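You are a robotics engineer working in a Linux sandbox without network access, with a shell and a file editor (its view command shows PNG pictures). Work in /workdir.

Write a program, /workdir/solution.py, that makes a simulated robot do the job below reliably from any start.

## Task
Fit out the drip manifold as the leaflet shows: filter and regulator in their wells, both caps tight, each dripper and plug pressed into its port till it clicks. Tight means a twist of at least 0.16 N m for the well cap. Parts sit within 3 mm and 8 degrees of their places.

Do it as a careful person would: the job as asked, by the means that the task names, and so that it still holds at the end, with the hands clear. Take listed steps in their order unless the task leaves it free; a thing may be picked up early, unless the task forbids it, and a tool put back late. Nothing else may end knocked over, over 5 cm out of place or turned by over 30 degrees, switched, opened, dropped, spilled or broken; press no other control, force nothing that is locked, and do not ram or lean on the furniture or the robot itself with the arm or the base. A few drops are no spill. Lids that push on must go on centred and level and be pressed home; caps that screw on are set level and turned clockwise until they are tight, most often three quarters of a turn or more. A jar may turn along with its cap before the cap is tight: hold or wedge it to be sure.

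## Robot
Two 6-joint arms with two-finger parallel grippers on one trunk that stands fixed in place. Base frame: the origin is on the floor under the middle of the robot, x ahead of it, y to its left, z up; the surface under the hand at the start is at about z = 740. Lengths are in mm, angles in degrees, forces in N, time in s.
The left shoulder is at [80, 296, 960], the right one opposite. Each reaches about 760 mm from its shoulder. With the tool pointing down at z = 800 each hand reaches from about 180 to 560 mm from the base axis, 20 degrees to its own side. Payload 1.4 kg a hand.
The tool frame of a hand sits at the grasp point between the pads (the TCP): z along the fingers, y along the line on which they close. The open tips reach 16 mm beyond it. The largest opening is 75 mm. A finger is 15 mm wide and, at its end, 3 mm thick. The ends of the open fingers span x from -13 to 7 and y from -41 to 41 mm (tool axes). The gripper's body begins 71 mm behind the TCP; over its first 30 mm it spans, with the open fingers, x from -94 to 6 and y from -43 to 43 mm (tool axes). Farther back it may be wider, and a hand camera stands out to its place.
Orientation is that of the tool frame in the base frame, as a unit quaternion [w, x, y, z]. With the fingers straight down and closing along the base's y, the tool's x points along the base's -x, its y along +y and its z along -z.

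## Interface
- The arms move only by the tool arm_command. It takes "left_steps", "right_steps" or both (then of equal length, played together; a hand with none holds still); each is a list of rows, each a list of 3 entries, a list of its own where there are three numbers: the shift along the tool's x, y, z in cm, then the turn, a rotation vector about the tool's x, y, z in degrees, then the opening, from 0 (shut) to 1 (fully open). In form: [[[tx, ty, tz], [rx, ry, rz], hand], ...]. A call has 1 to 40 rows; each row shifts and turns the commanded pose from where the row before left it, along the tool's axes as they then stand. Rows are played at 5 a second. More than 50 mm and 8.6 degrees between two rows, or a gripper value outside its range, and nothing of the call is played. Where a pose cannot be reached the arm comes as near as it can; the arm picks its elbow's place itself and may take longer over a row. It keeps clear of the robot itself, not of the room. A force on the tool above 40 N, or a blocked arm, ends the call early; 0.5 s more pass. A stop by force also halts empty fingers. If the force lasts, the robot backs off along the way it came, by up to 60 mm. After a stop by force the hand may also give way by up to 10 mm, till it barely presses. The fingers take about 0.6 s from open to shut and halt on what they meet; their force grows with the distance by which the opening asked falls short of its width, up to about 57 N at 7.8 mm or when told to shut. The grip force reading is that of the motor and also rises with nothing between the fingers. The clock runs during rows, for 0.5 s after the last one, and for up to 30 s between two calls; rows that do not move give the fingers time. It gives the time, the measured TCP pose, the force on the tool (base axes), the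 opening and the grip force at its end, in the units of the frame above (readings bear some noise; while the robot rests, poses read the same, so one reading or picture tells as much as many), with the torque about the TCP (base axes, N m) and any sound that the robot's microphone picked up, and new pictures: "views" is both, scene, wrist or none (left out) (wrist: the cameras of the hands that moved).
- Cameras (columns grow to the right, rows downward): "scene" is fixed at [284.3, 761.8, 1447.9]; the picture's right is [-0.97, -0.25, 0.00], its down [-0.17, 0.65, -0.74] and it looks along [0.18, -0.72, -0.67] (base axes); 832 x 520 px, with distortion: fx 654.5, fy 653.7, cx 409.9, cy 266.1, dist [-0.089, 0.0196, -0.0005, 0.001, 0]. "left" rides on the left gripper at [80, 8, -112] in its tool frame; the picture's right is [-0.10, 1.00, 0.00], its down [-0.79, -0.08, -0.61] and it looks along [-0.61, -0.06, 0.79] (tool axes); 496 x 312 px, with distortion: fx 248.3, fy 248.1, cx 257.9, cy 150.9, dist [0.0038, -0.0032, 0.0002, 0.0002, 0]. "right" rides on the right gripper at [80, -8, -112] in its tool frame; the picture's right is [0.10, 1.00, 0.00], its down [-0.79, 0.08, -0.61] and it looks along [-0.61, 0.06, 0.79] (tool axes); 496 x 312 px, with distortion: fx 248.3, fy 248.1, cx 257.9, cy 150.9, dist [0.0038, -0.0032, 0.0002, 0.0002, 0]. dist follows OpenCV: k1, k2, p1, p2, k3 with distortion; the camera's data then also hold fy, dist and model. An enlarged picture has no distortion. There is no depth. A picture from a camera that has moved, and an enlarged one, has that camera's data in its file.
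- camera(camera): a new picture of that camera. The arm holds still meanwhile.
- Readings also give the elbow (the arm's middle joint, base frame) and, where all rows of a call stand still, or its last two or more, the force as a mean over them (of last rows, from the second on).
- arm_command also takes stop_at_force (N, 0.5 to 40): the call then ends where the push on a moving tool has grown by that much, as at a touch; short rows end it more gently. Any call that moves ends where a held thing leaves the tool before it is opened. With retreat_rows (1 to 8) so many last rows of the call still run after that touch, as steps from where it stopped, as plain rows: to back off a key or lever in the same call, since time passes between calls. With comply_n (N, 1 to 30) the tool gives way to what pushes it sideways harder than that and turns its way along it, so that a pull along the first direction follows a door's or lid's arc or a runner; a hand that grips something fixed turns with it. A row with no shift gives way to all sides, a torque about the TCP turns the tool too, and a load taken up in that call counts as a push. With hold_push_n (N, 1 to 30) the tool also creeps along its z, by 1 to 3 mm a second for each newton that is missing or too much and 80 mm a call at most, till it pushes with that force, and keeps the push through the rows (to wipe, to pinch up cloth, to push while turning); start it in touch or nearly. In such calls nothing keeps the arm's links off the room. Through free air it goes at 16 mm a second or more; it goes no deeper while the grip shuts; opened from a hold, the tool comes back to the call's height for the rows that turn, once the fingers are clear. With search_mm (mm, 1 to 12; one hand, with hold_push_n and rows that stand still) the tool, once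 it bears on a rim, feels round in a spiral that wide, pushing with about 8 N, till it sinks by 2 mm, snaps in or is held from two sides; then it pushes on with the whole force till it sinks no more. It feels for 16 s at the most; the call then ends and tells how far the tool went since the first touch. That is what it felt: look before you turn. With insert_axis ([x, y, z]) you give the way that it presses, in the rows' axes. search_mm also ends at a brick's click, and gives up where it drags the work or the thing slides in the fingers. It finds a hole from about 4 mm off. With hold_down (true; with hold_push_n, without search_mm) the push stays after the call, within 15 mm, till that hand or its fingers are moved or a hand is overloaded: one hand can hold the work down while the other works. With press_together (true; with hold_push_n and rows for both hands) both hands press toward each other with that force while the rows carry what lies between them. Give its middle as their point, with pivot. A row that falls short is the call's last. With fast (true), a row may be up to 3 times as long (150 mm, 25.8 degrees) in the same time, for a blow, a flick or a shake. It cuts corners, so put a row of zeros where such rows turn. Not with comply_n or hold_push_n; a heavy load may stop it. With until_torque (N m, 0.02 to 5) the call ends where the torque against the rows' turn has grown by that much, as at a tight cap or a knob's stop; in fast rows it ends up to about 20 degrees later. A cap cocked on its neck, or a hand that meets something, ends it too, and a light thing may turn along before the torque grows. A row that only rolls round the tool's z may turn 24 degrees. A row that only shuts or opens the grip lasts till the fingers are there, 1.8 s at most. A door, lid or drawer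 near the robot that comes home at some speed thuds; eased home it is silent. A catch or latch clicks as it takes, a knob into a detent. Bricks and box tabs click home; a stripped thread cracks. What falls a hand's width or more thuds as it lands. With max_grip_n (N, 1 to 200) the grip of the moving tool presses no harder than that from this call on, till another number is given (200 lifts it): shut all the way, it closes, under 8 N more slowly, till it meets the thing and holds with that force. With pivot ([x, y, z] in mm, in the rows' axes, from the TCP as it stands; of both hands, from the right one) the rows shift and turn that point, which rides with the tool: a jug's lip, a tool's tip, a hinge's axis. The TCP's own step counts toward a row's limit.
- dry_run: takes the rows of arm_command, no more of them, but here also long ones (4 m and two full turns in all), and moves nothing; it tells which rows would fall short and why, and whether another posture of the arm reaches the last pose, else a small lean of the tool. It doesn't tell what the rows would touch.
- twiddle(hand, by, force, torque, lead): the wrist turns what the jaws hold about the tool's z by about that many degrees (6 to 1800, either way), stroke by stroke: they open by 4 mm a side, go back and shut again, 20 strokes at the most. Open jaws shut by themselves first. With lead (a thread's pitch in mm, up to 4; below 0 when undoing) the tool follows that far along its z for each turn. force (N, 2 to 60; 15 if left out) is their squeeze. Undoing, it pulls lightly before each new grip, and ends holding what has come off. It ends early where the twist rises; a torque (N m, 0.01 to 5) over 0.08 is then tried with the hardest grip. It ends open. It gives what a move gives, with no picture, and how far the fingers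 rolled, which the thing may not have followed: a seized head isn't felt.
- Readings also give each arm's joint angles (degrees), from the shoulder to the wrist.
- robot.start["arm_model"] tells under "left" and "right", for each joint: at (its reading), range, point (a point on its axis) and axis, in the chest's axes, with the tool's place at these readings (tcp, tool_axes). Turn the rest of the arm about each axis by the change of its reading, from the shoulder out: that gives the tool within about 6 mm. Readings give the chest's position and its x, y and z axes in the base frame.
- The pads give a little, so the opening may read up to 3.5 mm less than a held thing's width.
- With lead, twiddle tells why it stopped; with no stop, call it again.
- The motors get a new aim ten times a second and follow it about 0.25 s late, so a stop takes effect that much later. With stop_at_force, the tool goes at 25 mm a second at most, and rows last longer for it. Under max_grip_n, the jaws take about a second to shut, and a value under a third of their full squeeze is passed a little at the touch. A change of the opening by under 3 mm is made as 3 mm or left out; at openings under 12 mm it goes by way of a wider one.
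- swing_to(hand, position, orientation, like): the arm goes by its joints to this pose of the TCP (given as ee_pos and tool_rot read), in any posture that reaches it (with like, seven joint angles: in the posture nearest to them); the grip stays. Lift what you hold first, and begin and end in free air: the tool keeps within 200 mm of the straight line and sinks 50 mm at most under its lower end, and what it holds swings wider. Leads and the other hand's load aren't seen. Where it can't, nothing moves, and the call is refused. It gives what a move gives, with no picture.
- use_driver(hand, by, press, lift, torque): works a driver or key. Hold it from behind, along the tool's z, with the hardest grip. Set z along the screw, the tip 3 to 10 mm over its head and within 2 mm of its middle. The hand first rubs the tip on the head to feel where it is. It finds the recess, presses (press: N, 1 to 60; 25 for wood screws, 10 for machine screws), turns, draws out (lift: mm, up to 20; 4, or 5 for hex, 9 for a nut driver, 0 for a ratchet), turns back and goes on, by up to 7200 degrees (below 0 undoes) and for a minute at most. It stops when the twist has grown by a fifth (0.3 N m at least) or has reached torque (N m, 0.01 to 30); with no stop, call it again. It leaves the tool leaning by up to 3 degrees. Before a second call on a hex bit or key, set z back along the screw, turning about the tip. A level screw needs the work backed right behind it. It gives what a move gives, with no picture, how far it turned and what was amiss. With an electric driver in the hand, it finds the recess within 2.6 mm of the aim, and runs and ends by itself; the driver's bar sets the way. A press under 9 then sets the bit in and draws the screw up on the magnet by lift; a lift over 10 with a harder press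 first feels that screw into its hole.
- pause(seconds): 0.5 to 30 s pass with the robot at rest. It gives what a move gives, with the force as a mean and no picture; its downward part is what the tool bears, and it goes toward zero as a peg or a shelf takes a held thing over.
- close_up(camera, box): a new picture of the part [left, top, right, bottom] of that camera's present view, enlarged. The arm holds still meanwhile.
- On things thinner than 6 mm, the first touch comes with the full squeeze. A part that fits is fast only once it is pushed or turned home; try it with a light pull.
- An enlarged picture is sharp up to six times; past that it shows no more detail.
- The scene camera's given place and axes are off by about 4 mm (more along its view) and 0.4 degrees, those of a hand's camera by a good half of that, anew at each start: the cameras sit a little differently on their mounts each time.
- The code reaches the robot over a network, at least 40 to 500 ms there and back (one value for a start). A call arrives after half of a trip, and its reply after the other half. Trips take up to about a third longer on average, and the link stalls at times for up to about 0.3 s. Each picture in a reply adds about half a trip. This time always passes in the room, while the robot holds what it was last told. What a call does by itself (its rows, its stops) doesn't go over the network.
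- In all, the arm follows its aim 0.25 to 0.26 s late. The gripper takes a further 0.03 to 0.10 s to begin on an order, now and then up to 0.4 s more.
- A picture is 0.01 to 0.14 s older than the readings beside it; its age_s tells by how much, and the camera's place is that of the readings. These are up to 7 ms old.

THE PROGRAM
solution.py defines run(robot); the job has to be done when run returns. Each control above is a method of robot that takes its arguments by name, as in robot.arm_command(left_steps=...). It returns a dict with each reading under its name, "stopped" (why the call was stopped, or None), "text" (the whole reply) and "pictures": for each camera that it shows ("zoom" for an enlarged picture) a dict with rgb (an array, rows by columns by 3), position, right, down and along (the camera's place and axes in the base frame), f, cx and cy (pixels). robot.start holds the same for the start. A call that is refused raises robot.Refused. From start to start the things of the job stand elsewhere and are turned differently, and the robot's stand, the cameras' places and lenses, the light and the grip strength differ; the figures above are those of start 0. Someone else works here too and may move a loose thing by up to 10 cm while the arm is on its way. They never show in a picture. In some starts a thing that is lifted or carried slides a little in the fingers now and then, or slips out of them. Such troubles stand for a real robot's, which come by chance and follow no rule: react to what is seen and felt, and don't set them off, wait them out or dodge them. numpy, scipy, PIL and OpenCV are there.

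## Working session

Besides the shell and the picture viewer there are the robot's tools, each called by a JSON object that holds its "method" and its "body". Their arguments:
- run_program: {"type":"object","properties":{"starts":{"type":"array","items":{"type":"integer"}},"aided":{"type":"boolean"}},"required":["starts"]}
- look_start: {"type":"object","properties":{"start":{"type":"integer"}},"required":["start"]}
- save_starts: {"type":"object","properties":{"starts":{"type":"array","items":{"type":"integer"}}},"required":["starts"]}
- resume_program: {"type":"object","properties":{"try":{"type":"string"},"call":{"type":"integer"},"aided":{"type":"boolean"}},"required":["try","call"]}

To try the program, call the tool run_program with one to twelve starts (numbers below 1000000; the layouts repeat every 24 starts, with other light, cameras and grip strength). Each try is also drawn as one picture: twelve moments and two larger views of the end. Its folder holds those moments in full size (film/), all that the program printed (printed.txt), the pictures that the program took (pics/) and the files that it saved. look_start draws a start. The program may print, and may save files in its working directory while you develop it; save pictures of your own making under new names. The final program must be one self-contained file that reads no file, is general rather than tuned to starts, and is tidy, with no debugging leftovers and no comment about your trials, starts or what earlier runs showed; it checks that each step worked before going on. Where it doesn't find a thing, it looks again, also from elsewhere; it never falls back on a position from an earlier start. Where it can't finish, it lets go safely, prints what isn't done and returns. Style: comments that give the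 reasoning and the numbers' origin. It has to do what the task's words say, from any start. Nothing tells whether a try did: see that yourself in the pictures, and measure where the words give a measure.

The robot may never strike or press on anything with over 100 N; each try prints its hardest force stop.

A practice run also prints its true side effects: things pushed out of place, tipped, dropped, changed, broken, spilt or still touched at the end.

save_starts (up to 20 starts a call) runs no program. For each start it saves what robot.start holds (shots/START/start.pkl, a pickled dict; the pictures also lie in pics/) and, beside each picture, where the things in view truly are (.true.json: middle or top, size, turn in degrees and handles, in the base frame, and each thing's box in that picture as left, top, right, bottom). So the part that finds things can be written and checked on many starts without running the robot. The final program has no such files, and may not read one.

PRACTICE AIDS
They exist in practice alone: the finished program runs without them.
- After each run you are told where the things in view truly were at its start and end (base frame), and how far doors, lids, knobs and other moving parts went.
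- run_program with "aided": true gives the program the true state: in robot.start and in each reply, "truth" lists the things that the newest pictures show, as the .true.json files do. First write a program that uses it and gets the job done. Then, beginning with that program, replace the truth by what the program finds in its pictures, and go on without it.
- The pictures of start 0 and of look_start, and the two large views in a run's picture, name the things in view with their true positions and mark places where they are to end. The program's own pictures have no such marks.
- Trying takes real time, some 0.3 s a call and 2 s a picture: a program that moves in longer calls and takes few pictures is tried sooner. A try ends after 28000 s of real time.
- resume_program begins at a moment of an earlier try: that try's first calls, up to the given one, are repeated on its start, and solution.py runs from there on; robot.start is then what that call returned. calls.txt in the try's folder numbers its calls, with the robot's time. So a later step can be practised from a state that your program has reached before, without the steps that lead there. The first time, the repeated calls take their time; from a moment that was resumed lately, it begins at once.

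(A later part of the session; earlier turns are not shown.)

```bash
cd /workdir; cat src/70_plan.py; cat dev/ed.py
```

```text
# --------------------------------------------------------------------------------------
# Planning. A part that lies on its side has to turn by a right angle on its way, so the hand
# takes it leaning one way and sets it leaning the other. Each choice has a merit: 1 where
# there is room and reach to spare, 0 where there is none.
# --------------------------------------------------------------------------------------

Grip = namedtuple("Grip", "merit pose width lean skew")     # the pose is the part's, in the tool frame
Hold = namedtuple("Hold", "merit arm grip tool opening")    # a hand at a part that rests somewhere
Plan = namedtuple("Plan", "merit part take goal")
Stroke = namedtuple("Stroke", "merit part arm start end")
NO_HOLD, NO_PLAN = Hold(0.0, None, None, None, None), Plan(0.0, None, None, None)

PAD_POINTS = {(-1.5, 0, 6): 1.0, (0, 0, 8.5): 0.95, (2, 0, 10.5): 0.8}      # with their merits
SPINS = np.array([pose(rotation=rot(z=spin)) for spin in np.arange(0, 360, 7.5)])
HOVER = 40.0    # mm above a part from where the hand looks at it and goes straight down
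RAKE_OPENING, RAKE_LENGTH = 3.0, 70.0


@lru_cache
def grips(kind):
    """Square across its axis, to fit it; or askew, by two of its rims, which only serves to shift it."""
    pinches = [(1.0, neck * UP, 2 * kind.radius, 0) for neck in kind.necks]
    outline = np.array([(0, side * r, z) for r, z in zip(kind.solid.r, kind.solid.z) for side in (1, -1)])
    for skew in (-75, -60, -45, -30, -15, 15, 30, 45, 60, 75):
        turned = outline @ rot(x=skew).T
        ends = [turned[:, 1].argmin(), turned[:, 1].argmax()]
        _, width, stagger = np.ptp(turned[ends], axis=0)
        # Rims that lie far from opposite each other let the part twist out.
        if stagger < 13 and width < 50:
            pinches.append((0.6 * (1 - stagger / 25), outline[ends].mean(0), width, skew))
    return [Grip(merit * pad_merit, pose(pad, pointing(0, lean).T @ rot(x=skew)) @ pose(-middle), width, lean, skew)
            for merit, middle, width, skew in pinches for pad, pad_merit in PAD_POINTS.items() for lean in range(-180, 180, 5)]


def merit_of(amount, ample):
    """Rises steeply from none, and still a little beyond what is ample."""
    share = np.maximum(amount, 0) / ample
    return 0.9 * np.minimum(share, 1) + 0.1 * share / (share + 1)


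def ranked(choices):
    return sorted((choice for choice in choices if choice.merit > 0), key=lambda choice: -choice.merit)


def best_hold(place, arm, part, where, choice, gaps=(22, 14, 8), least=0.0):
    """The best way for a hand to be at a part with one of some grips, its fingers open by one of the gaps.
    The part is round, so the hand may be anywhere round its axis."""
    tools = (where @ SPINS @ np.linalg.inv([grip.pose for grip in choice])[:, None]).reshape(-1, 4, 4)
    merits, widths = np.repeat([(grip.merit, grip.width) for grip in choice], len(SPINS), axis=0).T
    # On a slanting line the fingers would push a part into the bench or lift it off it.
    merits *= (1 - 1.5 * tools[:, 2, 1] ** 2) * (tools[:, 2, 2] < -0.3)
    left = np.flatnonzero(merits > least)
    joints, spare = arm.solve(tools[left])
    merits[left] *= merit_of(spare + 3, 12) * merit_of(np.nan_to_num(joints[:, 2]), 55) * (spare >= 0)
    left, best, count = left[np.argsort(-merits[left])], NO_HOLD, 8
    # Working out the room takes time, so it is done for the most promising first, till none left can win.
    while len(left) and merits[left[0]] > least:
        batch, left, count = left[:count], left[count:], min(2 * count, 200)
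        for gap in gaps:
            bonus = merit_of(gap, gaps[0]) ** 0.5
            hopeful, room = batch, np.full(len(batch), 12.0)
            for height in (0, HOVER / 2, HOVER, None):
                total = merits[hopeful] * bonus * merit_of(room, 6)
                hopeful, room, total = (each[total > least] for each in (hopeful, room, total))
                if len(hopeful) and height is not None:
                    room = np.minimum(room, place.room(arm, raised(tools[hopeful], height), widths[hopeful] + gap, [part], 12))
            if len(hopeful):
                i, least = hopeful[total.argmax()], 1.02 * total.max()
                best = Hold(total.max(), arm, choice[i // len(SPINS)], tools[i], widths[i] + gap)
    return best


def hold_to_set(place, arm, part, goal, grip, least=0.0):
    """A part is let go a little above its goal, and by a small opening."""
    return best_hold(place, arm, part, raised(goal, 3), [grip._replace(merit=1)], (10,), least)


def grips_at_seat(place, part, seat):
    """For each arm, the grips with which it can set a part into a seat, and how well."""
    most = 50 if part.kind.height > 40 else 65      # leaning more, the camera wouldn't see the seat
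    return {arm: ranked(grip._replace(merit=grip.merit * hold_to_set(place, arm, part, seat, grip).merit)
                        for grip in grips(part.kind) if -65 <= grip.lean <= most and not grip.skew)
            for arm in place.arms}


def best_take(place, part, where, choices):
    """The best hold of either arm, each with its own choice of grips."""
    best = NO_HOLD
    for arm, choice in choices.items():
        if choice:
            best = (ranked([best, best_hold(place, arm, part, where, choice, least=best.merit)]) + [best])[0]
    return best


def free_places(place, part):
    """Poses in which a part could rest on the bare bench, at the roomiest spots within easy reach."""
    spots = np.array([(x, y, BENCH_Z) for x in range(280, 561, 20) for y in range(-440, 441, 20)])
    room, chosen = place.things([part]).distance(spots + 10 * UP, 70.0) - 0.05 * norm(spots[:, :2] - (400, 0)), []
    while len(chosen) < 10 and room.max() > 20:
        chosen.append(spots[room.argmax()])
        room[norm(spots - chosen[-1]) < 110] = 0
    return [part.kind.resting(spot, yaw, tilt) for spot in chosen for tilt in part.kind.tilts if tilt in (0, 90)
            for yaw in (range(0, 360, 30) if tilt else [0])]


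def plan_shifting(place, part, for_seat):
    """The best way to move a part to a place where one of the grips for its seat can take it.
    The search passes over whatever can't beat the best so far by a tenth."""
    takes = ranked(best_hold(place, arm, part, part.place, [grip for grip in grips(part.kind) if grip.lean // 30 == group])
                   for arm in place.arms for group in range(-6, 6))
    onward = ranked(Plan(best_take(place, part, goal, for_seat).merit, part, None, goal) for goal in free_places(place, part))
    best = NO_PLAN
    for plan in onward:
        for take in takes:
            bound = take.merit * plan.merit
            if bound > 1.1 * best.merit:
                merit = bound * hold_to_set(place, take.arm, part, plan.goal, take.grip, best.merit / bound).merit
                if merit > best.merit:
                    best = Plan(merit, part, take, plan.goal)
    return best


def plan_raking(place, part):
    """The best stroke that draws a part to where it is nearer to an arm's easy reach, 400 mm from its shoulder,
    and has more room. The fingers slope down beyond the part, so that their underside sweeps it along."""
    others, body, best = place.things([part]), part.kind.at(part.place), Stroke(0.0, part, None, None, None)
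    tips = hand_balls("left")
    tips = (tips[:, :3] + RAKE_OPENING * tips[:, 4:] * (0, 1, 0))[tips[:, 2] > -35]
    drops = np.arange(0, 45)[:, None, None] * UP
    for arm in place.arms:
        for yaw in range(0, 360, 15):
            way = rot(z=yaw)[:, 0]
            lane = part.middle - np.linspace(0, RAKE_LENGTH, 8)[:, None] * way
            room = others.distance(lane, 60.0) - part.kind.radius
            ease = room - 0.5 * abs(norm((lane - shoulder(arm.side))[:, :2]) - 400)
            promise = 0.3 * merit_of(ease[-1] - ease[0], 30) * (room[2:].min() > 5)
            if promise <= best.merit:
                continue
            beyond = (body.boxes[1][0] - part.middle)[2] * UP + (part.kind.radius + 14) * way
            tools = np.array([pose(part.middle + beyond + 10 * UP, pointing(yaw, lean) @ rot(z=roll)) @ pose(-15 * UP)
                              for lean in range(0, 66, 5) for roll in range(-180, 180, 30)])
            tools = tools[arm.solve(tools)[1] > 0]
            for tool in tools:
                # Down till the fingers are 6 mm into the part, which the soft wrist turns into 1 or 2 N.
                points = apply(tool, tips) - drops
                touch = (body.distance(points.reshape(-1, 3), 1.0).reshape(len(drops), -1) < 0) | (points[..., 2] < BENCH_Z + 10)
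                tool[2, 3] -= touch.any(1).argmax() + 6
            ends = pose(-RAKE_LENGTH * way) @ tools
            gaps = [place.room(arm, each, RAKE_OPENING, [part]) for each in (tools, raised(tools, HOVER), (tools + ends) / 2, ends)]
            merits = promise * merit_of(np.min(gaps, axis=0), 8) * (0.5 - 0.5 * tools[:, 2, 2])
            if merits.max(initial=0) > best.merit:
                best = Stroke(merits.max(), part, arm, tools[merits.argmax()], ends[merits.argmax()])
    return best


def sub(f,old,new,n=1):
    import glob
    f=glob.glob(f'/workdir/src/{f}*.py')[0] if f[0].isdigit() else '/workdir/dev/'+f+'.py'
    s=open(f).read();assert s.count(old)>=1,('missing',f,old[:60]);assert n==0 or s.count(old)==n,('count',s.count(old),old[:60])
    open(f,'w').write(s.replace(old,new))
def between(f,a,b,new):
    import glob
    f=glob.glob(f'/workdir/src/{f}*.py')[0] if f[0].isdigit() else '/workdir/dev/'+f+'.py'
    s=open(f).read();i=s.index(a);j=s.index(b,i+1) if b else len(s)
    open(f,'w').write(s[:i]+new+s[j:])
```

```bash
cd /workdir; grep -rh "out of reach" runs/02[2-5]*/log.txt | cut -c1-420 | head -8; cat dev/trace.py; cat dev/probe.py; cat dev/x0.py
```

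```text
1703.8 #996    < arm_command  ["right hand out of reach, approached as far as the arm can: row 1 (row 1: the arm can't take that pose from this posture; short by 0.0 mm and 3.0 degrees)", 'stops so far: 1, the hardest at 51 N']
1703.8 #996 SETBACK in press : the right arm stopped: out of reach
 295.1 #124    < arm_command  ["left hand out of reach, approached as far as the arm can: row 1 (row 1: the arm can't take that pose from this posture; short by 0.0 mm and 3.0 degrees)"]
 295.1 #124 SETBACK in press : the left arm stopped: out of reach
1399.7 #809    < arm_command  ["left hand out of reach, approached as far as the arm can: row 1 (row 1: the arm can't take that pose from this posture; short by 0.0 mm and 4.0 degrees)"]
1399.7 #809 SETBACK in press : the left arm stopped: out of reach
1198.0 #703    < arm_command  ["right hand out of reach, approached as far as the arm can: row 1 (row 1: the arm can't take that pose from this posture; short by 0.0 mm and 4.0 degrees)"]
1198.0 #703 SETBACK in press : the right arm stopped: out of reach
# ---- development trace of the job
def _wrap(cls,name,pre=None,post=None):
    f=getattr(cls,name)
    def g(s,*a,**k):
        st=pre(s,*a,**k) if pre else None
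        try: r=f(s,*a,**k)
        except Setback as e:
            if not hasattr(e,'_l'): e._l=1;log('SETBACK in',name,':',e)
            raise
        if post: post(s,r,st,*a,**k)
        return r
    setattr(cls,name,g)
def _T(kind,near):
    T=[t for t in _TRUTH.get('t') or [] if t['name']==_KEY[kind.name]]
    if not T: return ''
    t=min(T,key=lambda t:norm(t['centre']-near));return 'TRUE %s y%.0f t%.0f'%(t['centre'],t['yaw'],t['tilt'])
def _hd(h): T=h.tool;return '%.2f %s L%.0f sl%.0f g%s sk%s open%.0f q%s'%(h.merit,h.arm.side,np.degrees(np.arctan2(-T[2,0],-T[2,2])),np.degrees(np.arcsin(T[2,1])),h.grip.lean,h.grip.skew,h.opening,h.arm.solve(T)[0].round())
def _busy(kind): _TRUTH['busy']=_KEY[kind.name]
_wrap(Hands,'pick_up',lambda s,p,h:(_busy(p.kind),log('PICK',p.kind.name,p.middle.round(),_hd(h))),lambda s,r,st,p,h:log('  picked w %.1f/%.1f F %.0f'%(h.arm.width,h.grip.width,h.arm.reply[h.arm.side+'_gripper_force']),'vs plan',apply(h.arm.grip,p.kind.middle)-apply(h.grip.pose,p.kind.middle),'%.1f deg'%angle(h.arm.grip[:3,2],h.grip.pose[:3,2])))
_wrap(Hands,'set_down',lambda s,a,g=None:log('SET DOWN',None if g is None else g[:3,3].round()))
_SEAT=[None]
def _ins(s,a,seat): _SEAT[0]=seat;log('INSERT',seat.kind.name,seat.mouth[:2].round(),_hd(s.hold_for(a,seat.rest)) if s.hold_for(a,seat.rest).merit else 'NO HOLD');_TRIES[0]=0
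_TRIES=[0]
def _ins2(s,r,st,a,seat): _SEAT[0]=None;log('  inserted tries',_TRIES[0],'fast',seat.fast,_T(seat.kind,seat.mouth))
_wrap(Hands,'insert',_ins,_ins2)
def _fol(a,r,st,path,push=0,**k):
    if push and push!=3 or push and _SEAT[0]:
        e=''
        if _SEAT[0] and push<10: e=inv(pose(_SEAT[0].rest[:3,3]))@a.tool@a.grip;e='%s -> %s tilt %.1f %s'%(st.round(1),e[:3,3].round(1),angle(e[:3,2],UP),_T(_SEAT[0].kind,_SEAT[0].mouth));_TRIES[0]+=push==1.5 and len(path)>1
        log('  push',push,e or (apply(a.tool,[5,0,16])-_PS[0].home[:3,3]-UP*(55 if _PS[0].in_well else 25)).round(1),a.reply[a.side+'_force'])
    elif push: _TW.append(a.reply[a.side+'_moment'][2])
_TW=[]
_wrap(Arm,'follow',lambda a,*x,**k:(a.tool@a.grip-_SEAT[0].rest)[:3,3] if _SEAT[0] and a.grip is not None else np.zeros(3),_fol)
def _set(a,r,st,goal,within,point=(0,0,0)):
    if _CALLS[0]-st>5: log('  settle n',_CALLS[0]-st,within,apply(goal,point)-apply(a.tool,point),rotvec(goal@inv(a.tool)),'lags',a.lags.round(1).tolist())
_wrap(Arm,'settle',lambda *a,**k:_CALLS[0],_set)
_wrap(Hands,'press',lambda s,seat:(_SEAT.__setitem__(0,None),_PS.__setitem__(0,seat),log('PRESS',seat.kind.name)))
_PS=[None]
_wrap(Hands,'screw',lambda s,seat:(_SEAT.__setitem__(0,None),_TW.clear(),log('SCREW stroke',3*len(s.plan_stroke(seat)[1]))),lambda s,r,st,seat:log('  twists n',len(_TW),'median %.2f'%np.median(_TW),_TW[-12:]))
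_wrap(Hands,'recover',lambda s:_SEAT.__setitem__(0,None))
def _drift(a):
    d=(forward(a.side,a.read+a.lags.mean(0))[6]-forward(a.side,a.read)[6])[:3,3]
    if norm(d)>7: log('  drift',a.side,d.round())
_wrap(Arm,'reset_aim',_drift)
_LV=[None]
_wrap(Arm,'look',None,lambda a,r,st,*x:_LV.__setitem__(0,r))
def _truepose(s,kind,near):
    T=[t for t in _TRUTH.get('t') or [] if t['name']==_KEY[kind.name]]
    if not T or _W[0] is None: return None
    t=min(T,key=lambda t:norm(t['centre']-near));return apply(_W[0],t['centre']),t['tilt']
_W=[None]
def _ch(s,r,g,a):
    k=a.held.kind;keep('hand',_LV[0],kind=k.name,grip=g,others=s.place.things().moved(inv(a.tool)));P=a.tool@a.grip;m=apply(P,k.middle);t=_truepose(s,k,m)
    log('  inhand',r,'q %.2f'%_QH[0],'moved',(apply(a.grip,k.middle)-apply(g,k.middle)).round(1),'%.1f deg'%angle(a.grip[:3,2],g[:3,2]),'w %.1f'%a.width,'' if t is None else 'ERR %s %.0f'%((m-t[0]).round(1),angle(P[:3,2],UP)-t[1]),shot(_LV[0],k.at(a.grip),'hand'))
_wrap(Eyes,'check_hold',lambda s,a:a.grip,_ch)
_fh=fit_held_part;_QH=[0];_EV=[];_ev=evidence;_rf=refit;_RF=[None]
def fit_held_part(*a):
    r=_fh(*a);_QH[0]=r.quality;return r
def refit(*a):
    _RF[0]=_rf(*a);return _RF[0]
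def evidence(*a):
    e=_ev(*a);_EV.append((e,_RF[0]));return e
def _me(s,r,st,a,seat):
    ev,f=max(_EV,key=lambda x:x[0]);e=inv(seat.home)@f.place;keep('seat',_LV[0],kind=seat.kind.name,home=seat.home,others=s.place.things([seat.part]))
    log('  sits',r,seat.kind.name,'q %.2f e %.0f'%(f.quality,ev),e[:3,3].round(1),'tilt %.1f'%angle(e[:3,2],UP),_T(seat.kind,seat.mouth),shot(_LV[0],seat.kind.at(f.place),'seat'))
_wrap(Eyes,'sits_right',lambda *a:_EV.clear(),_me)
for _n in ('inspect','fetch','fill'): _wrap(Job,_n)
_wrap(Eyes,'seek',lambda s,k:s.missing() and log('SEEK',[k.name for k in s.missing()]))
_wrap(Hands,'rake',lambda s,r:(_busy(r.part.kind),log('RAKE',r.part.kind.name,r.part.middle.round(),'%.2f'%r.merit,r.arm.side,r.arm.solve(r.start)[0].round(),'lean %.0f'%angle(r.start[:3,2],-UP),(r.end-r.start)[:2,3].round())))
def _gb(s,r,st):
    log('BEARINGS missing',[k.name for k in s.missing()],'M',s.place.manifold[:2,3],'%.1f'%heading(s.place.manifold[:,0]))
    for a in s.place.arms: log('  arm',a.side,apply(a.base,shoulder(a.side))-shoulder(a.side),a.shift.round(),a.offsets.round(1))
    b=_TRUTH.get('seen',{}).get('dripper block')
    if b: _W[0]=s.place.manifold@inv(pose((*b[0][:2],740),rot(z=b[0][3]+90))@pose([-10,280,0]))
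_wrap(Eyes,'get_bearings',None,_gb)
_run=run
def run(robot):
    t0=_t.time()
    try: _run(spy(robot))
    except _Abort: print('ABORTED')
    log('END real %.0f s cpu %.0f s pics %d'%(_t.time()-t0,_t.process_time(),_PIC[0]))
# ---- development probe: logs and overlays
import time as _t, os as _os
_N=[0];_ROBOT=[None];_TRUTH={};_NOW=[0.]
def _draw(v,B,gap=1.):
    im=np.clip(v.rgb[:,:,::-1]*[118,135,145],0,255).astype(np.uint8).copy()
    if B.pieces:
        for u in v.project(B.edges(v.eye,gap)[0]):
            if abs(u).max()<3000: cv2.circle(im,tuple((u*16).astype(int)),8,(0,255,0),-1,cv2.LINE_AA,4)
    return im
def shot(v,B,tag,gap=1.):
    _N[0]+=1;cv2.imwrite('o%03d_%s.jpg'%(_N[0],tag.replace(' ','_')),_draw(v,B,gap));return 'o%03d'%_N[0]
def log(*a): print('%6.1f #%d'%(_NOW[0],_CALLS[0]),*a,file=_LOG,flush=True)
_PIC=[0];_LOG=None;_CALLS=[0]
_KEY={'red dripper':'red dripper','green dripper':'green dripper','blue dripper':'blue dripper','plug':'blanking plug','filter':'mesh filter','regulator':'pressure regulator','cap':'well cap'}
def truth_of(kind,place):
    if place is None: return ''
    m=apply(place,kind.middle);T=[t for t in _TRUTH.get('t') or [] if t['name']==_KEY[kind.name]]
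    s='at %s yaw %.0f tilt %.1f'%(m.round(1),heading(place[:,2]),angle(place[:3,2],UP))
    if T:
        t=min(T,key=lambda t:norm(t['centre']-m));s+=' | TRUE err %s yaw %s tilt %s'%((m-t['centre']).round(1),t['yaw'],t['tilt'])
    return s
class _Abort(BaseException): pass
class _Spy:
    def __init__(s,r): s._r=r;s.start=r.start;s.Refused=r.Refused
    def __getattr__(s,n):
        def f(**k):
            r=getattr(s._r,n)(**k);_CALLS[0]+=1;_NOW[0]=r.get('time',_NOW[0])
            if n=='close_up':_PIC[0]+=1
            if _PIC[0]>330 or _CALLS[0]>2200: raise _Abort
            if r.get('truth'):
                _TRUTH['t']=r['truth'];S=_TRUTH.setdefault('seen',{})
                for t in r['truth']:
                    key=(*t['centre'],t['yaw'],t['tilt']);L=S.setdefault(t['name'],[])
                    if key not in L:
                        if len(L)>=(2 if t['name'][:3] in 'red gre blu bla wel' else 1) and t['name']!=_TRUTH.get('busy'): log('   CHANGED',t['name'],key)
                        L.append(key)
            if n!='close_up':
                e=[x for x in extra(r) if x and not x.startswith('truth')]
                if e or r['stopped']: log('   <',n,r['stopped'] or '',e)
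            return r
        return f
def spy(robot):
    global _LOG
    _LOG=open('log.txt','w');return _Spy(robot)
_frp=fit_resting_part
def fit_resting_part(view,kind,near,others,*a,**k):
    keep('rest',view,kind=kind.name,near=near,others=others)
    p,q=_frp(view,kind,near,others,*a,**k)
    log('rest',kind.name,'q %.2f'%q,truth_of(kind,p),shot(view,kind.at(p) if p is not None else Body(),'rest_%s_%.2f'%(kind.name,q)))
    return Fit(p,q)
_sm=Eyes.sight_manifold
def _sight(s,view,freedom,*a,**k):
    p0=view.place;_Q[0]=0;ok=_sm(s,view,freedom,*a,**k);m=view.place@inv(p0)
    log('sight',ok,'q %.2f'%_Q[0],apply(m,freedom.pivot)-freedom.pivot,rotvec(m),shot(view,s.place.things(),'man_%.2f'%_Q[0],2.5));return ok
Eyes.sight_manifold=_sight
_fe=fit_edges;_Q=[0]
def fit_edges(*a,**k):
    r=_fe(*a,**k);_Q[0]=max(_Q[0],r[1]);return r
_vi=View.__init__
def _vinit(s,picture,place,bench,*a,**k):
    _vi(s,picture,place,bench,*a,**k);s._pic=picture['rgb'];s._bench=bench
View.__init__=_vinit
def keep(tag,v,**k):
    with open('views.pkl','ab') as f: pickle.dump(_plain(dict(k,tag=tag,n=_N[0]+1,pic=cv2.imencode('.png',v._pic)[1],bench=v._bench,place=v.place,cover=v.cover,f=v.f,cx=v.centre[0],cy=v.centre[1],truth=_TRUTH.get('t'))),f)
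def _plain(x):
    if isinstance(x,dict): return {k:_plain(v) for k,v in x.items()}
    if isinstance(x,Body): return ('Body',[(type(s).__name__,dict(c=s.hull.points,p=s.paint) if isinstance(s,Hull) else s.__dict__,pl) for s,pl in x.pieces])
    if isinstance(x,Freedom): return ('Freedom',x.__dict__)
    return x
import sys,pickle
np.set_printoptions(precision=2,suppress=True,linewidth=190)
def quiet(): sys.stdout=open('out.txt','w',buffering=1)
def extra(r): return [x for x in r['text'].split('\n') if not x.startswith(('left_','right_','chest','time')) and 'joints allow' not in x]
DOWN=np.diag([-1.,1,-1])
def toolR(az,tilt=0,roll=0): return rot(z=az)@rot(y=-tilt)@DOWN@rot(z=roll)
def jgo(a,q,speed=6):
    if np.ndim(q)==2:
        q,sp=a.solve(q);assert sp>-1,(q,sp)
    q0=a.joints;n=int(abs(q-q0).max()/speed*1.3)+2
    a.follow([q0+(q-q0)*(1-np.cos(np.pi*(i+1)/n))/2 for i in range(n)])
def park(a): jgo(a,np.array([85*OUTWARD[a.side],-5,105,70,0,0.]))
```

```bash
cd /workdir; cat src/10_geometry.py; cat dev/mock.py
```

```text
import re
from collections import namedtuple
from contextlib import suppress
from copy import copy
from functools import cached_property, lru_cache

import cv2
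import numpy as np
from scipy.optimize import least_squares
from scipy.spatial import ConvexHull
from scipy.spatial.transform import Rotation


# --------------------------------------------------------------------------------------
# Geometry. Poses are 4 x 4 matrices, lengths mm, angles degrees.
# --------------------------------------------------------------------------------------

UP = np.array([0.0, 0.0, 1.0])
CORNERS = 2 * np.indices((2, 2, 2)).reshape(3, -1).T - 1


def rot(x=0.0, y=0.0, z=0.0):
    """Rotation matrix of a rotation vector."""
    return cv2.Rodrigues(np.radians([x, y, z]))[0]


def rotvec(matrix):
    return np.degrees(Rotation.from_matrix(matrix[:3, :3]).as_rotvec())


def pose(position=(0, 0, 0), rotation=np.eye(3)):
    out = np.eye(4)
    out[:3, :3], out[:3, 3] = rotation, position
    return out


def inv(frame):
    return pose(-frame[:3, :3].T @ frame[:3, 3], frame[:3, :3].T)


def apply(frame, points):
    return np.asarray(points, float) @ frame[:3, :3].T + frame[:3, 3]


def about(point, rotation):
    """The motion that turns about a point."""
    return pose(point - rotation @ point, rotation)


def raised(frame, height):
    return pose(height * UP) @ frame


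def norm(vectors):
    return np.linalg.norm(vectors, axis=-1)


def unit(vectors):
    return vectors / np.maximum(norm(vectors), 1e-9)[..., None]


def heading(vector):
    return np.degrees(np.arctan2(vector[1], vector[0]))


def angle(a, b):
    return np.degrees(np.arccos(np.clip(unit(a) @ unit(b), -1, 1)))


def align(a, b):
    """The smallest rotation that takes direction a to direction b."""
    axis = np.cross(a, b)
    if norm(axis) < 1e-9:
        axis = np.cross(a, [0.6, 0.8, 0.0])
    return rot(*(unit(axis) * angle(a, b)))


def blend(a, b, share):
    """The pose that share of the straight way from a to b."""
    turn = rotvec(b[:3, :3] @ a[:3, :3].T)
    return pose(a[:3, 3] + share * (b[:3, 3] - a[:3, 3]), rot(*(share * turn)) @ a[:3, :3])


def cube(middle, half):
    """The corners of a box."""
    return middle + CORNERS * half


def pointing(yaw, lean):
    """A tool's rotation: fingers down, then leant toward a heading with the camera on the low side."""
    return rot(z=yaw) @ rot(y=180 - lean)


# the whole job on a kinematic stand-in (no physics, no pictures): finds planning dead ends
from lay import *
from multiprocessing import Pool
import traceback
class Ref(Exception): pass
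def play(arg):
    s,seed=arg;rng=np.random.default_rng(seed);W=layout(s);W.robot.Refused=Ref;job=Job(W.robot);job.place=job.eyes.place=job.hands.place=W;out=[];ev=[];worst=[99,'']
    for a in W.arms:
        a.offsets=rng.normal(size=6)*(0.3,0.5,0.4,3.2,1.6,1.6);t,r=(forward(a.side,a.first_read+o)[6,:3,3] for o in(a.offsets,0));a.shift=r-t
    for k in KINDS:
        while sum(p.kind is k for p in W.parts)<k.count: W.parts.append(Part(k,[p for p in W.parts if p.kind is k][0].place));W.parts[-1].hidden=1
    def scatter(p,far,tilt=False):
        for _ in range(200):
            d=rot(z=rng.uniform(0,360))[:,0]*rng.uniform(.3,1)*far;spot=np.r_[(p.middle+d)[:2],740]
            new=p.kind.resting(spot,rng.uniform(0,360),rng.choice(p.kind.tilts) if tilt else p.kind.tilts[0])
            if W.things([p]).distance(apply(new,np.linspace(0,1,4)[:,None]*2*p.kind.middle),99).min()>p.kind.radius+(1 if tilt else 6) and spot[0]>230: p.place=new;return
    [scatter(p,120) for p in W.parts if hasattr(p,'hidden')]
    if seed>=100:
        for p in rng.choice(W.parts,3,replace=False): scatter(p,100,seed>=200)
    def follow(a,path,push=0,touching=False,**k):
        q=np.array(path[-1]);a.read=q-a.misreading(q);a.read=q-a.misreading(a.read);a.width=a.width if a.held else a.opening
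    def setf(a,w,f=200): a.opening=w;a.width=w or a.width
    Arm.follow=follow;Arm.set_fingers=setf;Arm.reset_aim=lambda a:None
    Eyes.get_bearings=lambda e:[W.park(a) for a in W.arms];Eyes.seek=lambda e,k:None;Eyes.correct_near=lambda *a:None;Eyes.look_again=lambda *a:np.eye(4);Eyes.check_hold=lambda *a:True;Eyes.sits_right=lambda *a:True
    def lose(e,p,how): raise Setback('%s at %s tilt %.0f %s'%(p.kind.name,p.middle.round(),angle(p.place[:3,2],UP),how))
    Eyes.lose=lose
    class H(Hands):
        def pick_up(h,p,hold):
            ev.append('%s%.0f'%(p.kind.name[0],10*hold.merit));super().pick_up(p,hold);hold.arm.width=hold.grip.width-1.5
        def insert(h,a,seat):
            t=h.line_up(a,seat);a.move(t);seat.part=a.held;seat.part.place=seat.home if seat.in_well and rng.random()<.5 else seat.rest;h.let_go(a);ev.append(' ')
        def press(h,seat):
            seat.part.place=seat.home;super().press(seat)
        def screw(h,seat):
            a,st=h.plan_stroke(seat);a.opening=62;h.come_over(a,raised(st[-1],9));a.move(st[rng.integers(len(st))]);seat.fast=True;seat.part.place=seat.home;h.let_go(a);ev.append('[%d] '%(3*len(st)))
        def rake(h,r): ev.append('R');super().rake(r)
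    job.hands=H(W,job.eyes);t=time.time()
    job.persist=lambda step,*a:step(*a)
    try: job.do();[W.park(a) for a in W.arms]
    except Setback as e: out.append('SETBACK %s in %s'%(e,[f.name for f in traceback.extract_tb(e.__traceback__)][4:]))
    except Exception as e: out.append(traceback.format_exc()[-600:])
    return '%d/%d %.0fs %s %s'%(s,seed,time.time()-t,''.join(ev),' '.join(out))
if __name__=='__main__':
    seed=int(sys.argv[1]);S=[int(x) for x in sys.argv[2:]] or range(24)
    for r in Pool(2).imap(play,[(s,seed+s) for s in S]): print(r,flush=True)
```

```bash
cd /workdir; grep -l "out of reach" runs/02[2-5]*/log.txt; for d in $(grep -l "out of reach" runs/025*/log.txt); do grep -B4 -A6 "out of reach, app" $d | cut -c1-200; n=$(grep -m1 "out of reach, app" $d | sed 's/.*#\([0-9]*\).*/\1/'); grep -E "^ *($((n-1))|$n|$((n+1)))\b" $(dirname $d)/calls.txt | cut -c1-300; done
```

```text
runs/024_start4/log.txt
runs/025_start11/log.txt
runs/025_start14/log.txt
runs/025_start22/log.txt
runs/025_start9/log.txt
 289.2 #119   push 14 [-1.1  0.3 -3.7] [0.6, 0.0, 20.0]
 290.4 #120   push 18 [-1.8 -0.  -5.6] [-1.0, 1.7, 23.4]
 291.4 #121   push 22 [-3.2 -0.3 -8.6] [-0.1, 1.4, 28.4]
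 292.3 #122   push 26 [ -4.2  -0.6 -11.9] [-0.1, 0.4, 32.3]
 295.1 #124    < arm_command  ["left hand out of reach, approached as far as the arm can: row 1 (row 1: the arm can't take that pose from this posture; short by 0.0 mm and 3.0 degrees)"]
 295.1 #124 SETBACK in press : the left arm stopped: out of reach
 300.2 #130 sight True q 0.76 [-0.36  0.1  -0.35] [-0.08 -0.15  0.11] o044
 300.2 #130   sits True filter q 0.76 e 73 [0.1 0.  1.1] tilt 0.3 TRUE [481.0, 318.0, 793.0] y135 t0 o045
 302.2 #132 sight True q 0.74 [-0.04  0.01  0.19] [-0.09 -0.08  0.12] o046
 302.2 #132   sits True filter q 0.74 e 80 [0. 0. 1.] tilt 0.4 TRUE [481.0, 318.0, 793.0] y135 t0 o047
 302.2 #132 PICK regulator [387. 366. 767.] 0.79 left L20 sl-0 g20 sk0 open42 q[ 14.  21. 123.  29. -18.  68.]
--
1394.4 #805   push 6 [ 7.1 -1.9 -2.2] [7.0, -1.6, 5.9]
1395.6 #806   push 10 [ 6.5 -1.8 -3.1] [7.3, -1.5, 10.7]
1396.7 #807    < arm_command  ['heard: snap']
1396.7 #807   push 14 [ 6.5 -1.8 -5.4] [-2.7, 0.1, 17.8]
1399.7 #809    < arm_command  ["left hand out of reach, approached as far as the arm can: row 1 (row 1: the arm can't take that pose from this posture; short by 0.0 mm and 4.0 degrees)"]
1399.7 #809 SETBACK in press : the left arm stopped: out of reach
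1404.9 #815 sight True q 0.76 [-0.55 -0.4  -0.43] [-0.04  0.06  0.14] o129
1404.9 #815   sits True green dripper q 0.84 e 107 [-0.  -0.  -0.1] tilt 0.3 TRUE [506.0, 180.0, 796.0] y-158 t0 o130
1406.6 #817 sight True q 0.75 [-0.33 -0.2  -0.49] [ 0.02  0.07 -0.05] o131
1406.6 #817   sits True green dripper q 0.84 e 113 [-0.1 -0.  -0.1] tilt 0.5 TRUE [506.0, 180.0, 796.0] y-158 t0 o132
1406.6 #817 PICK blue dripper [389. 195. 751.] 0.30 left L50 sl7 g-40 sk0 open30 q[ -6.  24. 154. -37. -34.  44.]
123 293.5 s arm_command
124 295.1 s arm_command
125 295.9 s arm_command
1192.6 #699   push 10 [ 5.2  3.1 -0.4] [4.6, 3.6, 5.1]
1193.8 #700   push 14 [ 5.2  3.  -1.1] [5.9, 4.8, 9.9]
1195.0 #701    < arm_command  ['heard: snap']
1195.0 #701   push 18 [ 4.6  2.9 -5. ] [-2.9, -2.0, 20.3]
1198.0 #703    < arm_command  ["right hand out of reach, approached as far as the arm can: row 1 (row 1: the arm can't take that pose from this posture; short by 0.0 mm and 4.0 degrees)"]
1198.0 #703 SETBACK in press : the right arm stopped: out of reach
1203.1 #709 sight True q 0.82 [-0.5   0.27 -0.4 ] [0.12 0.1  0.07] o097
1203.1 #709   sits True green dripper q 0.81 e 111 [-0.1  0.1 -0. ] tilt 0.2 TRUE [454.0, -52.0, 796.0] y-148 t0 o098
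1205.0 #711 sight True q 0.83 [-0.31  0.31  0.3 ] [ 0.11  0.11 -0.04] o099
1205.0 #711   sits True green dripper q 0.79 e 108 [-0.1  0.   0. ] tilt 0.0 TRUE [454.0, -52.0, 796.0] y-148 t0 o100
1205.0 #711 PICK green dripper [628. 106. 751.] 0.70 left L45 sl-0 g-45 sk0 open44 q[-14.  65.  63.  21. -34.  42.]
702 1196.2 s arm_command
703 1198.0 s arm_command
704 1198.8 s arm_command
  17.1 #18 rest blue dripper q 0.81 at [ 246.2 -454.2  751. ] yaw -30 tilt 90.0 | TRUE err [ 0.2 -6.2 -0. ] yaw -30.0 tilt 90 o010
  17.1 #20 rest regulator q 0.81 at [427.7 -86.6 767.4] yaw 145 tilt 0.0 | TRUE err [ 0.7 -6.6  0.4] yaw -102.0 tilt 0 o011
  17.1 #21 rest cap q 0.69 at [ 726.7 -260.5  755. ] yaw 49 tilt 0.3 | TRUE err [ 0.7 -7.5 -1. ] yaw 57.0 tilt 0 o012
  17.1 #22 rest filter q 0.80 at [467.2 -55.5 767.5] yaw -125 tilt 0.1 | TRUE err [ 1.2 -6.5  0.5] yaw 162.0 tilt 0 o013
  82.0 #32    < arm_command  ["right hand out of reach, approached as far as the arm can: row 16 (row 16: the arm would meet the robot's body; short by 8.0 mm and 3.0 degrees)"]
  82.0 #32 SETBACK in follow : the right arm stopped: out of reach
  84.3 #35   drift left [  2.  -6. -12.]
  90.5 #42 SETBACK in get_bearings : the manifold is nowhere to be seen
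 126.4 #60    < arm_command  ["right hand out of reach, approached as far as the arm can: row 16 (row 16: the arm would meet the robot's body; short by 7.0 mm and 2.0 degrees)"]
 126.4 #60 SETBACK in follow : the right arm stopped: out of reach
 134.9 #70 SETBACK in get_bearings : the manifold is nowhere to be seen
 170.6 #88    < arm_command  ["right hand out of reach, approached as far as the arm can: row 16 (row 16: the arm would meet the robot's body; short by 7.0 mm and 2.0 degrees)"]
 170.6 #88 SETBACK in follow : the right arm stopped: out of reach
 179.1 #98 SETBACK in get_bearings : the manifold is nowhere to be seen
 214.7 #116    < arm_command  ["right hand out of reach, approached as far as the arm can: row 16 (row 16: the arm would meet the robot's body; short by 6.0 mm and 2.0 degrees)"]
 214.7 #116 SETBACK in follow : the right arm stopped: out of reach
 223.2 #126 SETBACK in get_bearings : the manifold is nowhere to be seen
 258.8 #144    < arm_command  ["right hand out of reach, approached as far as the arm can: row 16 (row 16: the arm would meet the robot's body; short by 8.0 mm and 3.0 degrees)"]
 258.8 #144 SETBACK in follow : the right arm stopped: out of reach
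 267.4 #154 SETBACK in get_bearings : the manifold is nowhere to be seen
 303.1 #172    < arm_command  ["right hand out of reach, approached as far as the arm can: row 16 (row 16: the arm would meet the robot's body; short by 7.0 mm and 2.0 degrees)"]
 303.1 #172 SETBACK in follow : the right arm stopped: out of reach
 310.0 #176 END real 374 s cpu 86 s pics 97
31 78.1 s close_up
32 82.0 s arm_command
33 82.8 s arm_command
 369.8 #153   inserted tries 1 fast False TRUE [480.0, 18.0, 819.0] y-101 t0
 369.8 #153 SCREW stroke 222
 376.0 #155 sight True q 0.73 [ 3.18 -1.27  0.1 ] [-0.02 -0.47 -0.04] o050
 376.0 #155   sits True cap q 0.89 e 116 [-0.3 -0.3  8.1] tilt 0.1 TRUE [480.0, 18.0, 819.0] y-101 t0 o051
 434.5 #185    < arm_command  ["left hand out of reach, approached as far as the arm can: row 1 (row 1: the arm can't take that pose from this posture; short by 0.0 mm and 3.0 degrees)"]
 434.5 #185 SETBACK in screw : the left arm stopped: out of reach
 441.9 #191 sight True q 0.70 [ 1.12 -0.05 -0.64] [ 0.23 -0.14  0.27] o052
 441.9 #191   sits True cap q 0.86 e 111 [-0.1 -0.2  7. ] tilt 0.3 TRUE [480.0, 18.0, 817.0] y49 t0 o053
 441.9 #191 SCREW stroke 222
 446.3 #193 sight True q 0.70 [ 4.3  -1.87 -0.13] [-0.29 -0.88  0.11] o054
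 446.3 #193   sits True cap q 0.89 e 101 [-1.2 -0.4  6.5] tilt 4.2 TRUE [480.0, 18.0, 817.0] y49 t0 o055
184 432.9 s arm_command
185 434.5 s arm_command
186 435.6 s arm_command
```

```bash
cd /workdir; grep -E "sits|inhand|push|INSERT|SETBACK" runs/025_start18/log.txt | cut -c1-170 | tail -32; echo; grep -hE "sits .* cap" runs/025_start*/log.txt runs/024*/log.txt | cut -c1-120 | head -50; sed -n '/^def refit/,/^def /p' src/45_finding.py
```

```text
 675.5 #310   inhand True q 0.78 moved [-1.   0.4 -1.4] 0.4 deg w 40.4 ERR [ 1.5 -1.5 -0.6] 1 o055
 675.5 #310 INSERT cap [485. 171.] 0.90 left L29 sl-0 gNone skNone open51 q[-16.  27. 108.  20. -14.  26.]
 683.1 #313   inhand True q 0.84 moved [ 0.  -0.   0.1] 0.1 deg w 40.4 ERR [ 0.8 -1.1 -1.4] -1 o056
 690.1 #317   push 1.5 [0.7 0.1 4.7] -> [-0.9  0.1  1.5] tilt 1.2 TRUE [478.0, 170.0, 822.0] y-156 t1 [-1.7, 0.8, 5.8]
 691.5 #318   push 3 [-0.9  0.1  1.5] -> [-0.8  0.2  0.7] tilt 0.5 TRUE [478.0, 170.0, 822.0] y-157 t0 [-1.0, 1.3, 10.6]
 692.6 #319   push 1.5 [-0.8  0.2  0.7] -> [-0.7  0.2  0.7] tilt 0.5 TRUE [478.0, 170.0, 822.0] y-157 t0 [-2.2, 2.7, 8.6]
 692.6 #320   inhand True q 0.86 moved [ 0.1  0.  -0.1] 0.1 deg w 40.4 ERR [ 1.3 -1.6 -2.8] 0 o058
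 705.8 #327   sits False cap q 0.11 e -22 [-0.2  0.4 11.9] tilt 0.7 TRUE [476.0, 169.0, 820.0] y-158 t6 o061
 705.8 #327 SETBACK in screw : the cap doesn't seem to sit right
 708.3 #329   sits False cap q 0.17 e 1 [-0.5 -0.1 10.3] tilt 1.5 TRUE [476.0, 169.0, 820.0] y-158 t6 o063
 712.5 #331   sits False cap q 0.09 e -15 [-0.5 -0.3  9.4] tilt 1.3 TRUE [476.0, 169.0, 820.0] y-158 t6 o065
 716.6 #333   sits False cap q 0.49 e 54 [ 0.2 -0.4  6.1] tilt 2.2 TRUE [476.0, 169.0, 820.0] y-158 t6 o067
 716.6 #333 SETBACK in inspect : a cap isn't in its seat
 753.4 #345 SETBACK in pick_up : a cap isn't where it was
 753.4 #345 SETBACK in recover : the left arm can't reach there
 753.4 #345 SETBACK in recover : the left arm can't reach there
 753.4 #345 SETBACK in recover : the left arm can't reach there
 753.4 #345 SETBACK in recover : the left arm can't reach there
 753.4 #345 SETBACK in recover : the left arm can't reach there
 753.4 #345 SETBACK in recover : the left arm can't reach there
 753.4 #345 SETBACK in recover : the left arm can't reach there
 753.4 #345 SETBACK in recover : the left arm can't reach there
 753.4 #345 SETBACK in recover : the left arm can't reach there
 753.4 #345 SETBACK in recover : the left arm can't reach there
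 753.4 #345 SETBACK in recover : the left arm can't reach there
 753.4 #345 SETBACK in recover : the left arm can't reach there
 753.4 #345 SETBACK in recover : the left arm can't reach there
 753.4 #345 SETBACK in recover : the left arm can't reach there
 753.4 #345 SETBACK in recover : the left arm can't reach there
 753.4 #345 SETBACK in recover : the left arm can't reach there
 753.4 #345 SETBACK in recover : the left arm can't reach there
 753.4 #345 SETBACK in recover : the left arm can't reach there

 404.8 #195   sits True cap q 0.81 e 109 [-0.2 -0.4  8.6] tilt 0.1 TRUE [480.0, 245.0, 819.0] y-7 t0 o064
 653.4 #354   sits True cap q 0.82 e 126 [ 0.5  0.2 -0.8] tilt 0.2 TRUE [480.0, 245.0, 810.0] y-22 t0 o066
 699.8 #380   sits True cap q 0.76 e 110 [-0.3 -0.4  8.3] tilt 0.3 TRUE [480.0, 318.0, 819.0] y9 t0 o074
 948.0 #538   sits True cap q 0.74 e 123 [ 0.1  0.  -1. ] tilt 0.3 TRUE [480.0, 318.0, 810.0] y8 t0 o076
 308.6 #154   sits True cap q 0.87 e 114 [-0.2 -0.3  8.5] tilt 0.2 TRUE [480.0, 145.0, 819.0] y-14 t0 o054
 563.3 #316   sits True cap q 0.83 e 121 [ 0.3  0.3 -0.5] tilt 0.1 TRUE [480.0, 145.0, 810.0] y-16 t0 o056
 613.5 #347   sits True cap q 0.83 e 109 [-0.1 -0.3  8.3] tilt 0.4 TRUE [480.0, 218.0, 819.0] y95 t0 o064
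 865.9 #506   sits True cap q 0.71 e 125 [ 0.1  0.2 -1. ] tilt 0.4 TRUE [480.0, 218.0, 810.0] y94 t0 o066
 373.5 #145   sits True cap q 0.88 e 113 [-0.1 -0.2  8.5] tilt 0.2 TRUE [480.0, 95.0, 819.0] y-128 t0 o051
 653.7 #302   sits True cap q 0.80 e 123 [ 0.2  0.3 -0.5] tilt 0.1 TRUE [480.0, 95.0, 810.0] y-127 t0 o053
 705.8 #327   sits False cap q 0.11 e -22 [-0.2  0.4 11.9] tilt 0.7 TRUE [476.0, 169.0, 820.0] y-158 t6 o061
 708.3 #329   sits False cap q 0.17 e 1 [-0.5 -0.1 10.3] tilt 1.5 TRUE [476.0, 169.0, 820.0] y-158 t6 o063
 712.5 #331   sits False cap q 0.09 e -15 [-0.5 -0.3  9.4] tilt 1.3 TRUE [476.0, 169.0, 820.0] y-158 t6 o065
 716.6 #333   sits False cap q 0.49 e 54 [ 0.2 -0.4  6.1] tilt 2.2 TRUE [476.0, 169.0, 820.0] y-158 t6 o067
 402.8 #199   sits True cap q 0.90 e 120 [-0.2 -0.6  8.2] tilt 0.4 TRUE [480.0, 68.0, 819.0] y103 t0 o057
 654.1 #360   sits True cap q 0.86 e 128 [ 0.4  0.2 -0.6] tilt 0.3 TRUE [480.0, 68.0, 810.0] y103 t0 o059
 694.5 #385   sits True cap q 0.91 e 107 [-0.1 -0.1  8.8] tilt 0.6 TRUE [480.0, -5.0, 819.0] y-166 t0 o067
 696.7 #387   sits True cap q 0.86 e 113 [-0.2 -0.2  8.9] tilt 0.8 TRUE [480.0, -5.0, 819.0] y-166 t0 o069
 698.8 #389   sits True cap q 0.91 e 117 [-0.  -0.   8.9] tilt 0.7 TRUE [480.0, -5.0, 819.0] y-166 t0 o071
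 701.0 #391   sits True cap q 0.90 e 107 [-0.  -0.1  8.9] tilt 0.7 TRUE [480.0, -5.0, 819.0] y-166 t0 o073
 703.1 #393   sits True cap q 0.82 e 108 [ 0.  -0.1  8.9] tilt 0.6 TRUE [480.0, -5.0, 819.0] y-166 t0 o075
 376.0 #155   sits True cap q 0.89 e 116 [-0.3 -0.3  8.1] tilt 0.1 TRUE [480.0, 18.0, 819.0] y-101 t0 o051
 441.9 #191   sits True cap q 0.86 e 111 [-0.1 -0.2  7. ] tilt 0.3 TRUE [480.0, 18.0, 817.0] y49 t0 o053
 446.3 #193   sits True cap q 0.89 e 101 [-1.2 -0.4  6.5] tilt 4.2 TRUE [480.0, 18.0, 817.0] y49 t0 o055
 697.7 #327   sits True cap q 0.89 e 128 [ 0.3  0.2 -0.6] tilt 0.2 TRUE [480.0, 18.0, 810.0] y-100 t0 o057
 803.9 #375   sits True cap q 0.84 e 108 [-0.  -0.3  8.6] tilt 0.6 TRUE [480.0, -55.0, 819.0] y86 t0 o071
1103.8 #532   sits True cap q 0.69 e 99 [ 0.1  0.1 -1.4] tilt 0.7 TRUE [480.0, -55.0, 810.0] y86 t0 o073
 337.9 #164   sits True cap q 0.84 e 111 [-0.2 -0.4  8.6] tilt 0.2 TRUE [480.0, 245.0, 819.0] y-96 t0 o064
 592.6 #327   sits True cap q 0.85 e 129 [ 0.5  0.2 -0.7] tilt 0.2 TRUE [480.0, 245.0, 810.0] y-111 t0 o066
 634.9 #351   sits True cap q 0.75 e 113 [-0.2 -0.5  8.3] tilt 0.2 TRUE [480.0, 318.0, 819.0] y9 t0 o074
 885.0 #511   sits True cap q 0.79 e 125 [ 0.2  0.5 -0.9] tilt 0.2 TRUE [480.0, 318.0, 810.0] y9 t0 o076
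 318.0 #145   sits True cap q 0.91 e 98 [-0.2 -0.2  8.4] tilt 0.4 TRUE [480.0, 168.0, 819.0] y-72 t0 o055
 589.9 #301   sits True cap q 0.76 e 105 [-0.2 -0.2 -1.1] tilt 2.9 TRUE [480.0, 168.0, 810.0] y-72 t0 o057
 634.4 #325   sits True cap q 0.84 e 106 [ 0.  -0.4  8.5] tilt 0.7 TRUE [480.0, 95.0, 819.0] y25 t0 o065
 915.1 #486   sits True cap q 0.88 e 116 [ 0.2  0.2 -0.6] tilt 0.1 TRUE [480.0, 95.0, 810.0] y25 t0 o067
 294.3 #151   sits True cap q 0.83 e 109 [-0.2 -0.5  8.2] tilt 0.5 TRUE [480.0, 68.0, 819.0] y102 t0 o054
 544.1 #312   sits True cap q 0.89 e 133 [ 0.5  0.2 -0.6] tilt 0.3 TRUE [480.0, 68.0, 810.0] y102 t0 o056
 580.7 #336   sits True cap q 0.80 e 108 [-0.2 -0.3  8.8] tilt 0.7 TRUE [480.0, -5.0, 819.0] y-172 t0 o064
 582.9 #338   sits True cap q 0.82 e 110 [-0.2 -0.4  8.8] tilt 0.8 TRUE [480.0, -5.0, 819.0] y-172 t0 o066
 585.1 #340   sits True cap q 0.84 e 117 [-0.  -0.3  8.8] tilt 0.6 TRUE [480.0, -5.0, 819.0] y-172 t0 o068
 271.9 #133   sits True cap q 0.80 e 123 [ 0.2 -0.5  8.4] tilt 0.3 TRUE [477.0, -272.0, 819.0] y-49 t0 o052
 534.2 #289   sits True cap q 0.79 e 116 [-0.5  0.3 -1. ] tilt 0.2 TRUE [477.0, -272.0, 810.0] y-49 t0 o054
 582.5 #315   sits True cap q 0.81 e 108 [ 0.1 -0.5  8.2] tilt 0.5 TRUE [529.0, -221.0, 819.0] y-38 t0 o062
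 857.4 #481   sits True cap q 0.63 e 82 [ 0.  -0.3 -1.3] tilt 1.2 TRUE [529.0, -221.0, 810.0] y-38 t0 o064
 302.2 #151   sits True cap q 0.90 e 109 [-0.1 -0.3  8. ] tilt 0.4 TRUE [480.0, 168.0, 819.0] y-164 t0 o056
 570.0 #312   sits True cap q 0.83 e 131 [ 0.4  0.3 -0.8] tilt 0.3 TRUE [480.0, 168.0, 810.0] y-164 t0 o058
 622.1 #342   sits True cap q 0.83 e 112 [-0.2 -0.4  8.3] tilt 0.3 TRUE [480.0, 95.0, 819.0] y-149 t0 o066
 895.5 #507   sits True cap q 0.87 e 116 [ 0.3  0.2 -0.6] tilt 0.5 TRUE [480.0, 95.0, 810.0] y-149 t0 o068
 338.5 #150   sits True cap q 0.90 e 115 [ 0.1 -0.1  8.7] tilt 0.7 TRUE [480.0, 18.0, 819.0] y15 t0 o054
 341.4 #152   sits True cap q 0.81 e 105 [0.2 0.  8.9] tilt 0.7 TRUE [480.0, 18.0, 819.0] y15 t0 o056
def refit(view, kind, place, shift, turn, others, reach=2.0):
    """A part's pose after a fit of its edges with that much freedom, and the quality of the fit."""
    motion, quality = fit_edges([view], kind.at(place), Freedom(apply(place, kind.middle), shift, turn), others, reach, 0.9)
    return Fit(motion @ place, quality)


def best_fit(fits):
```

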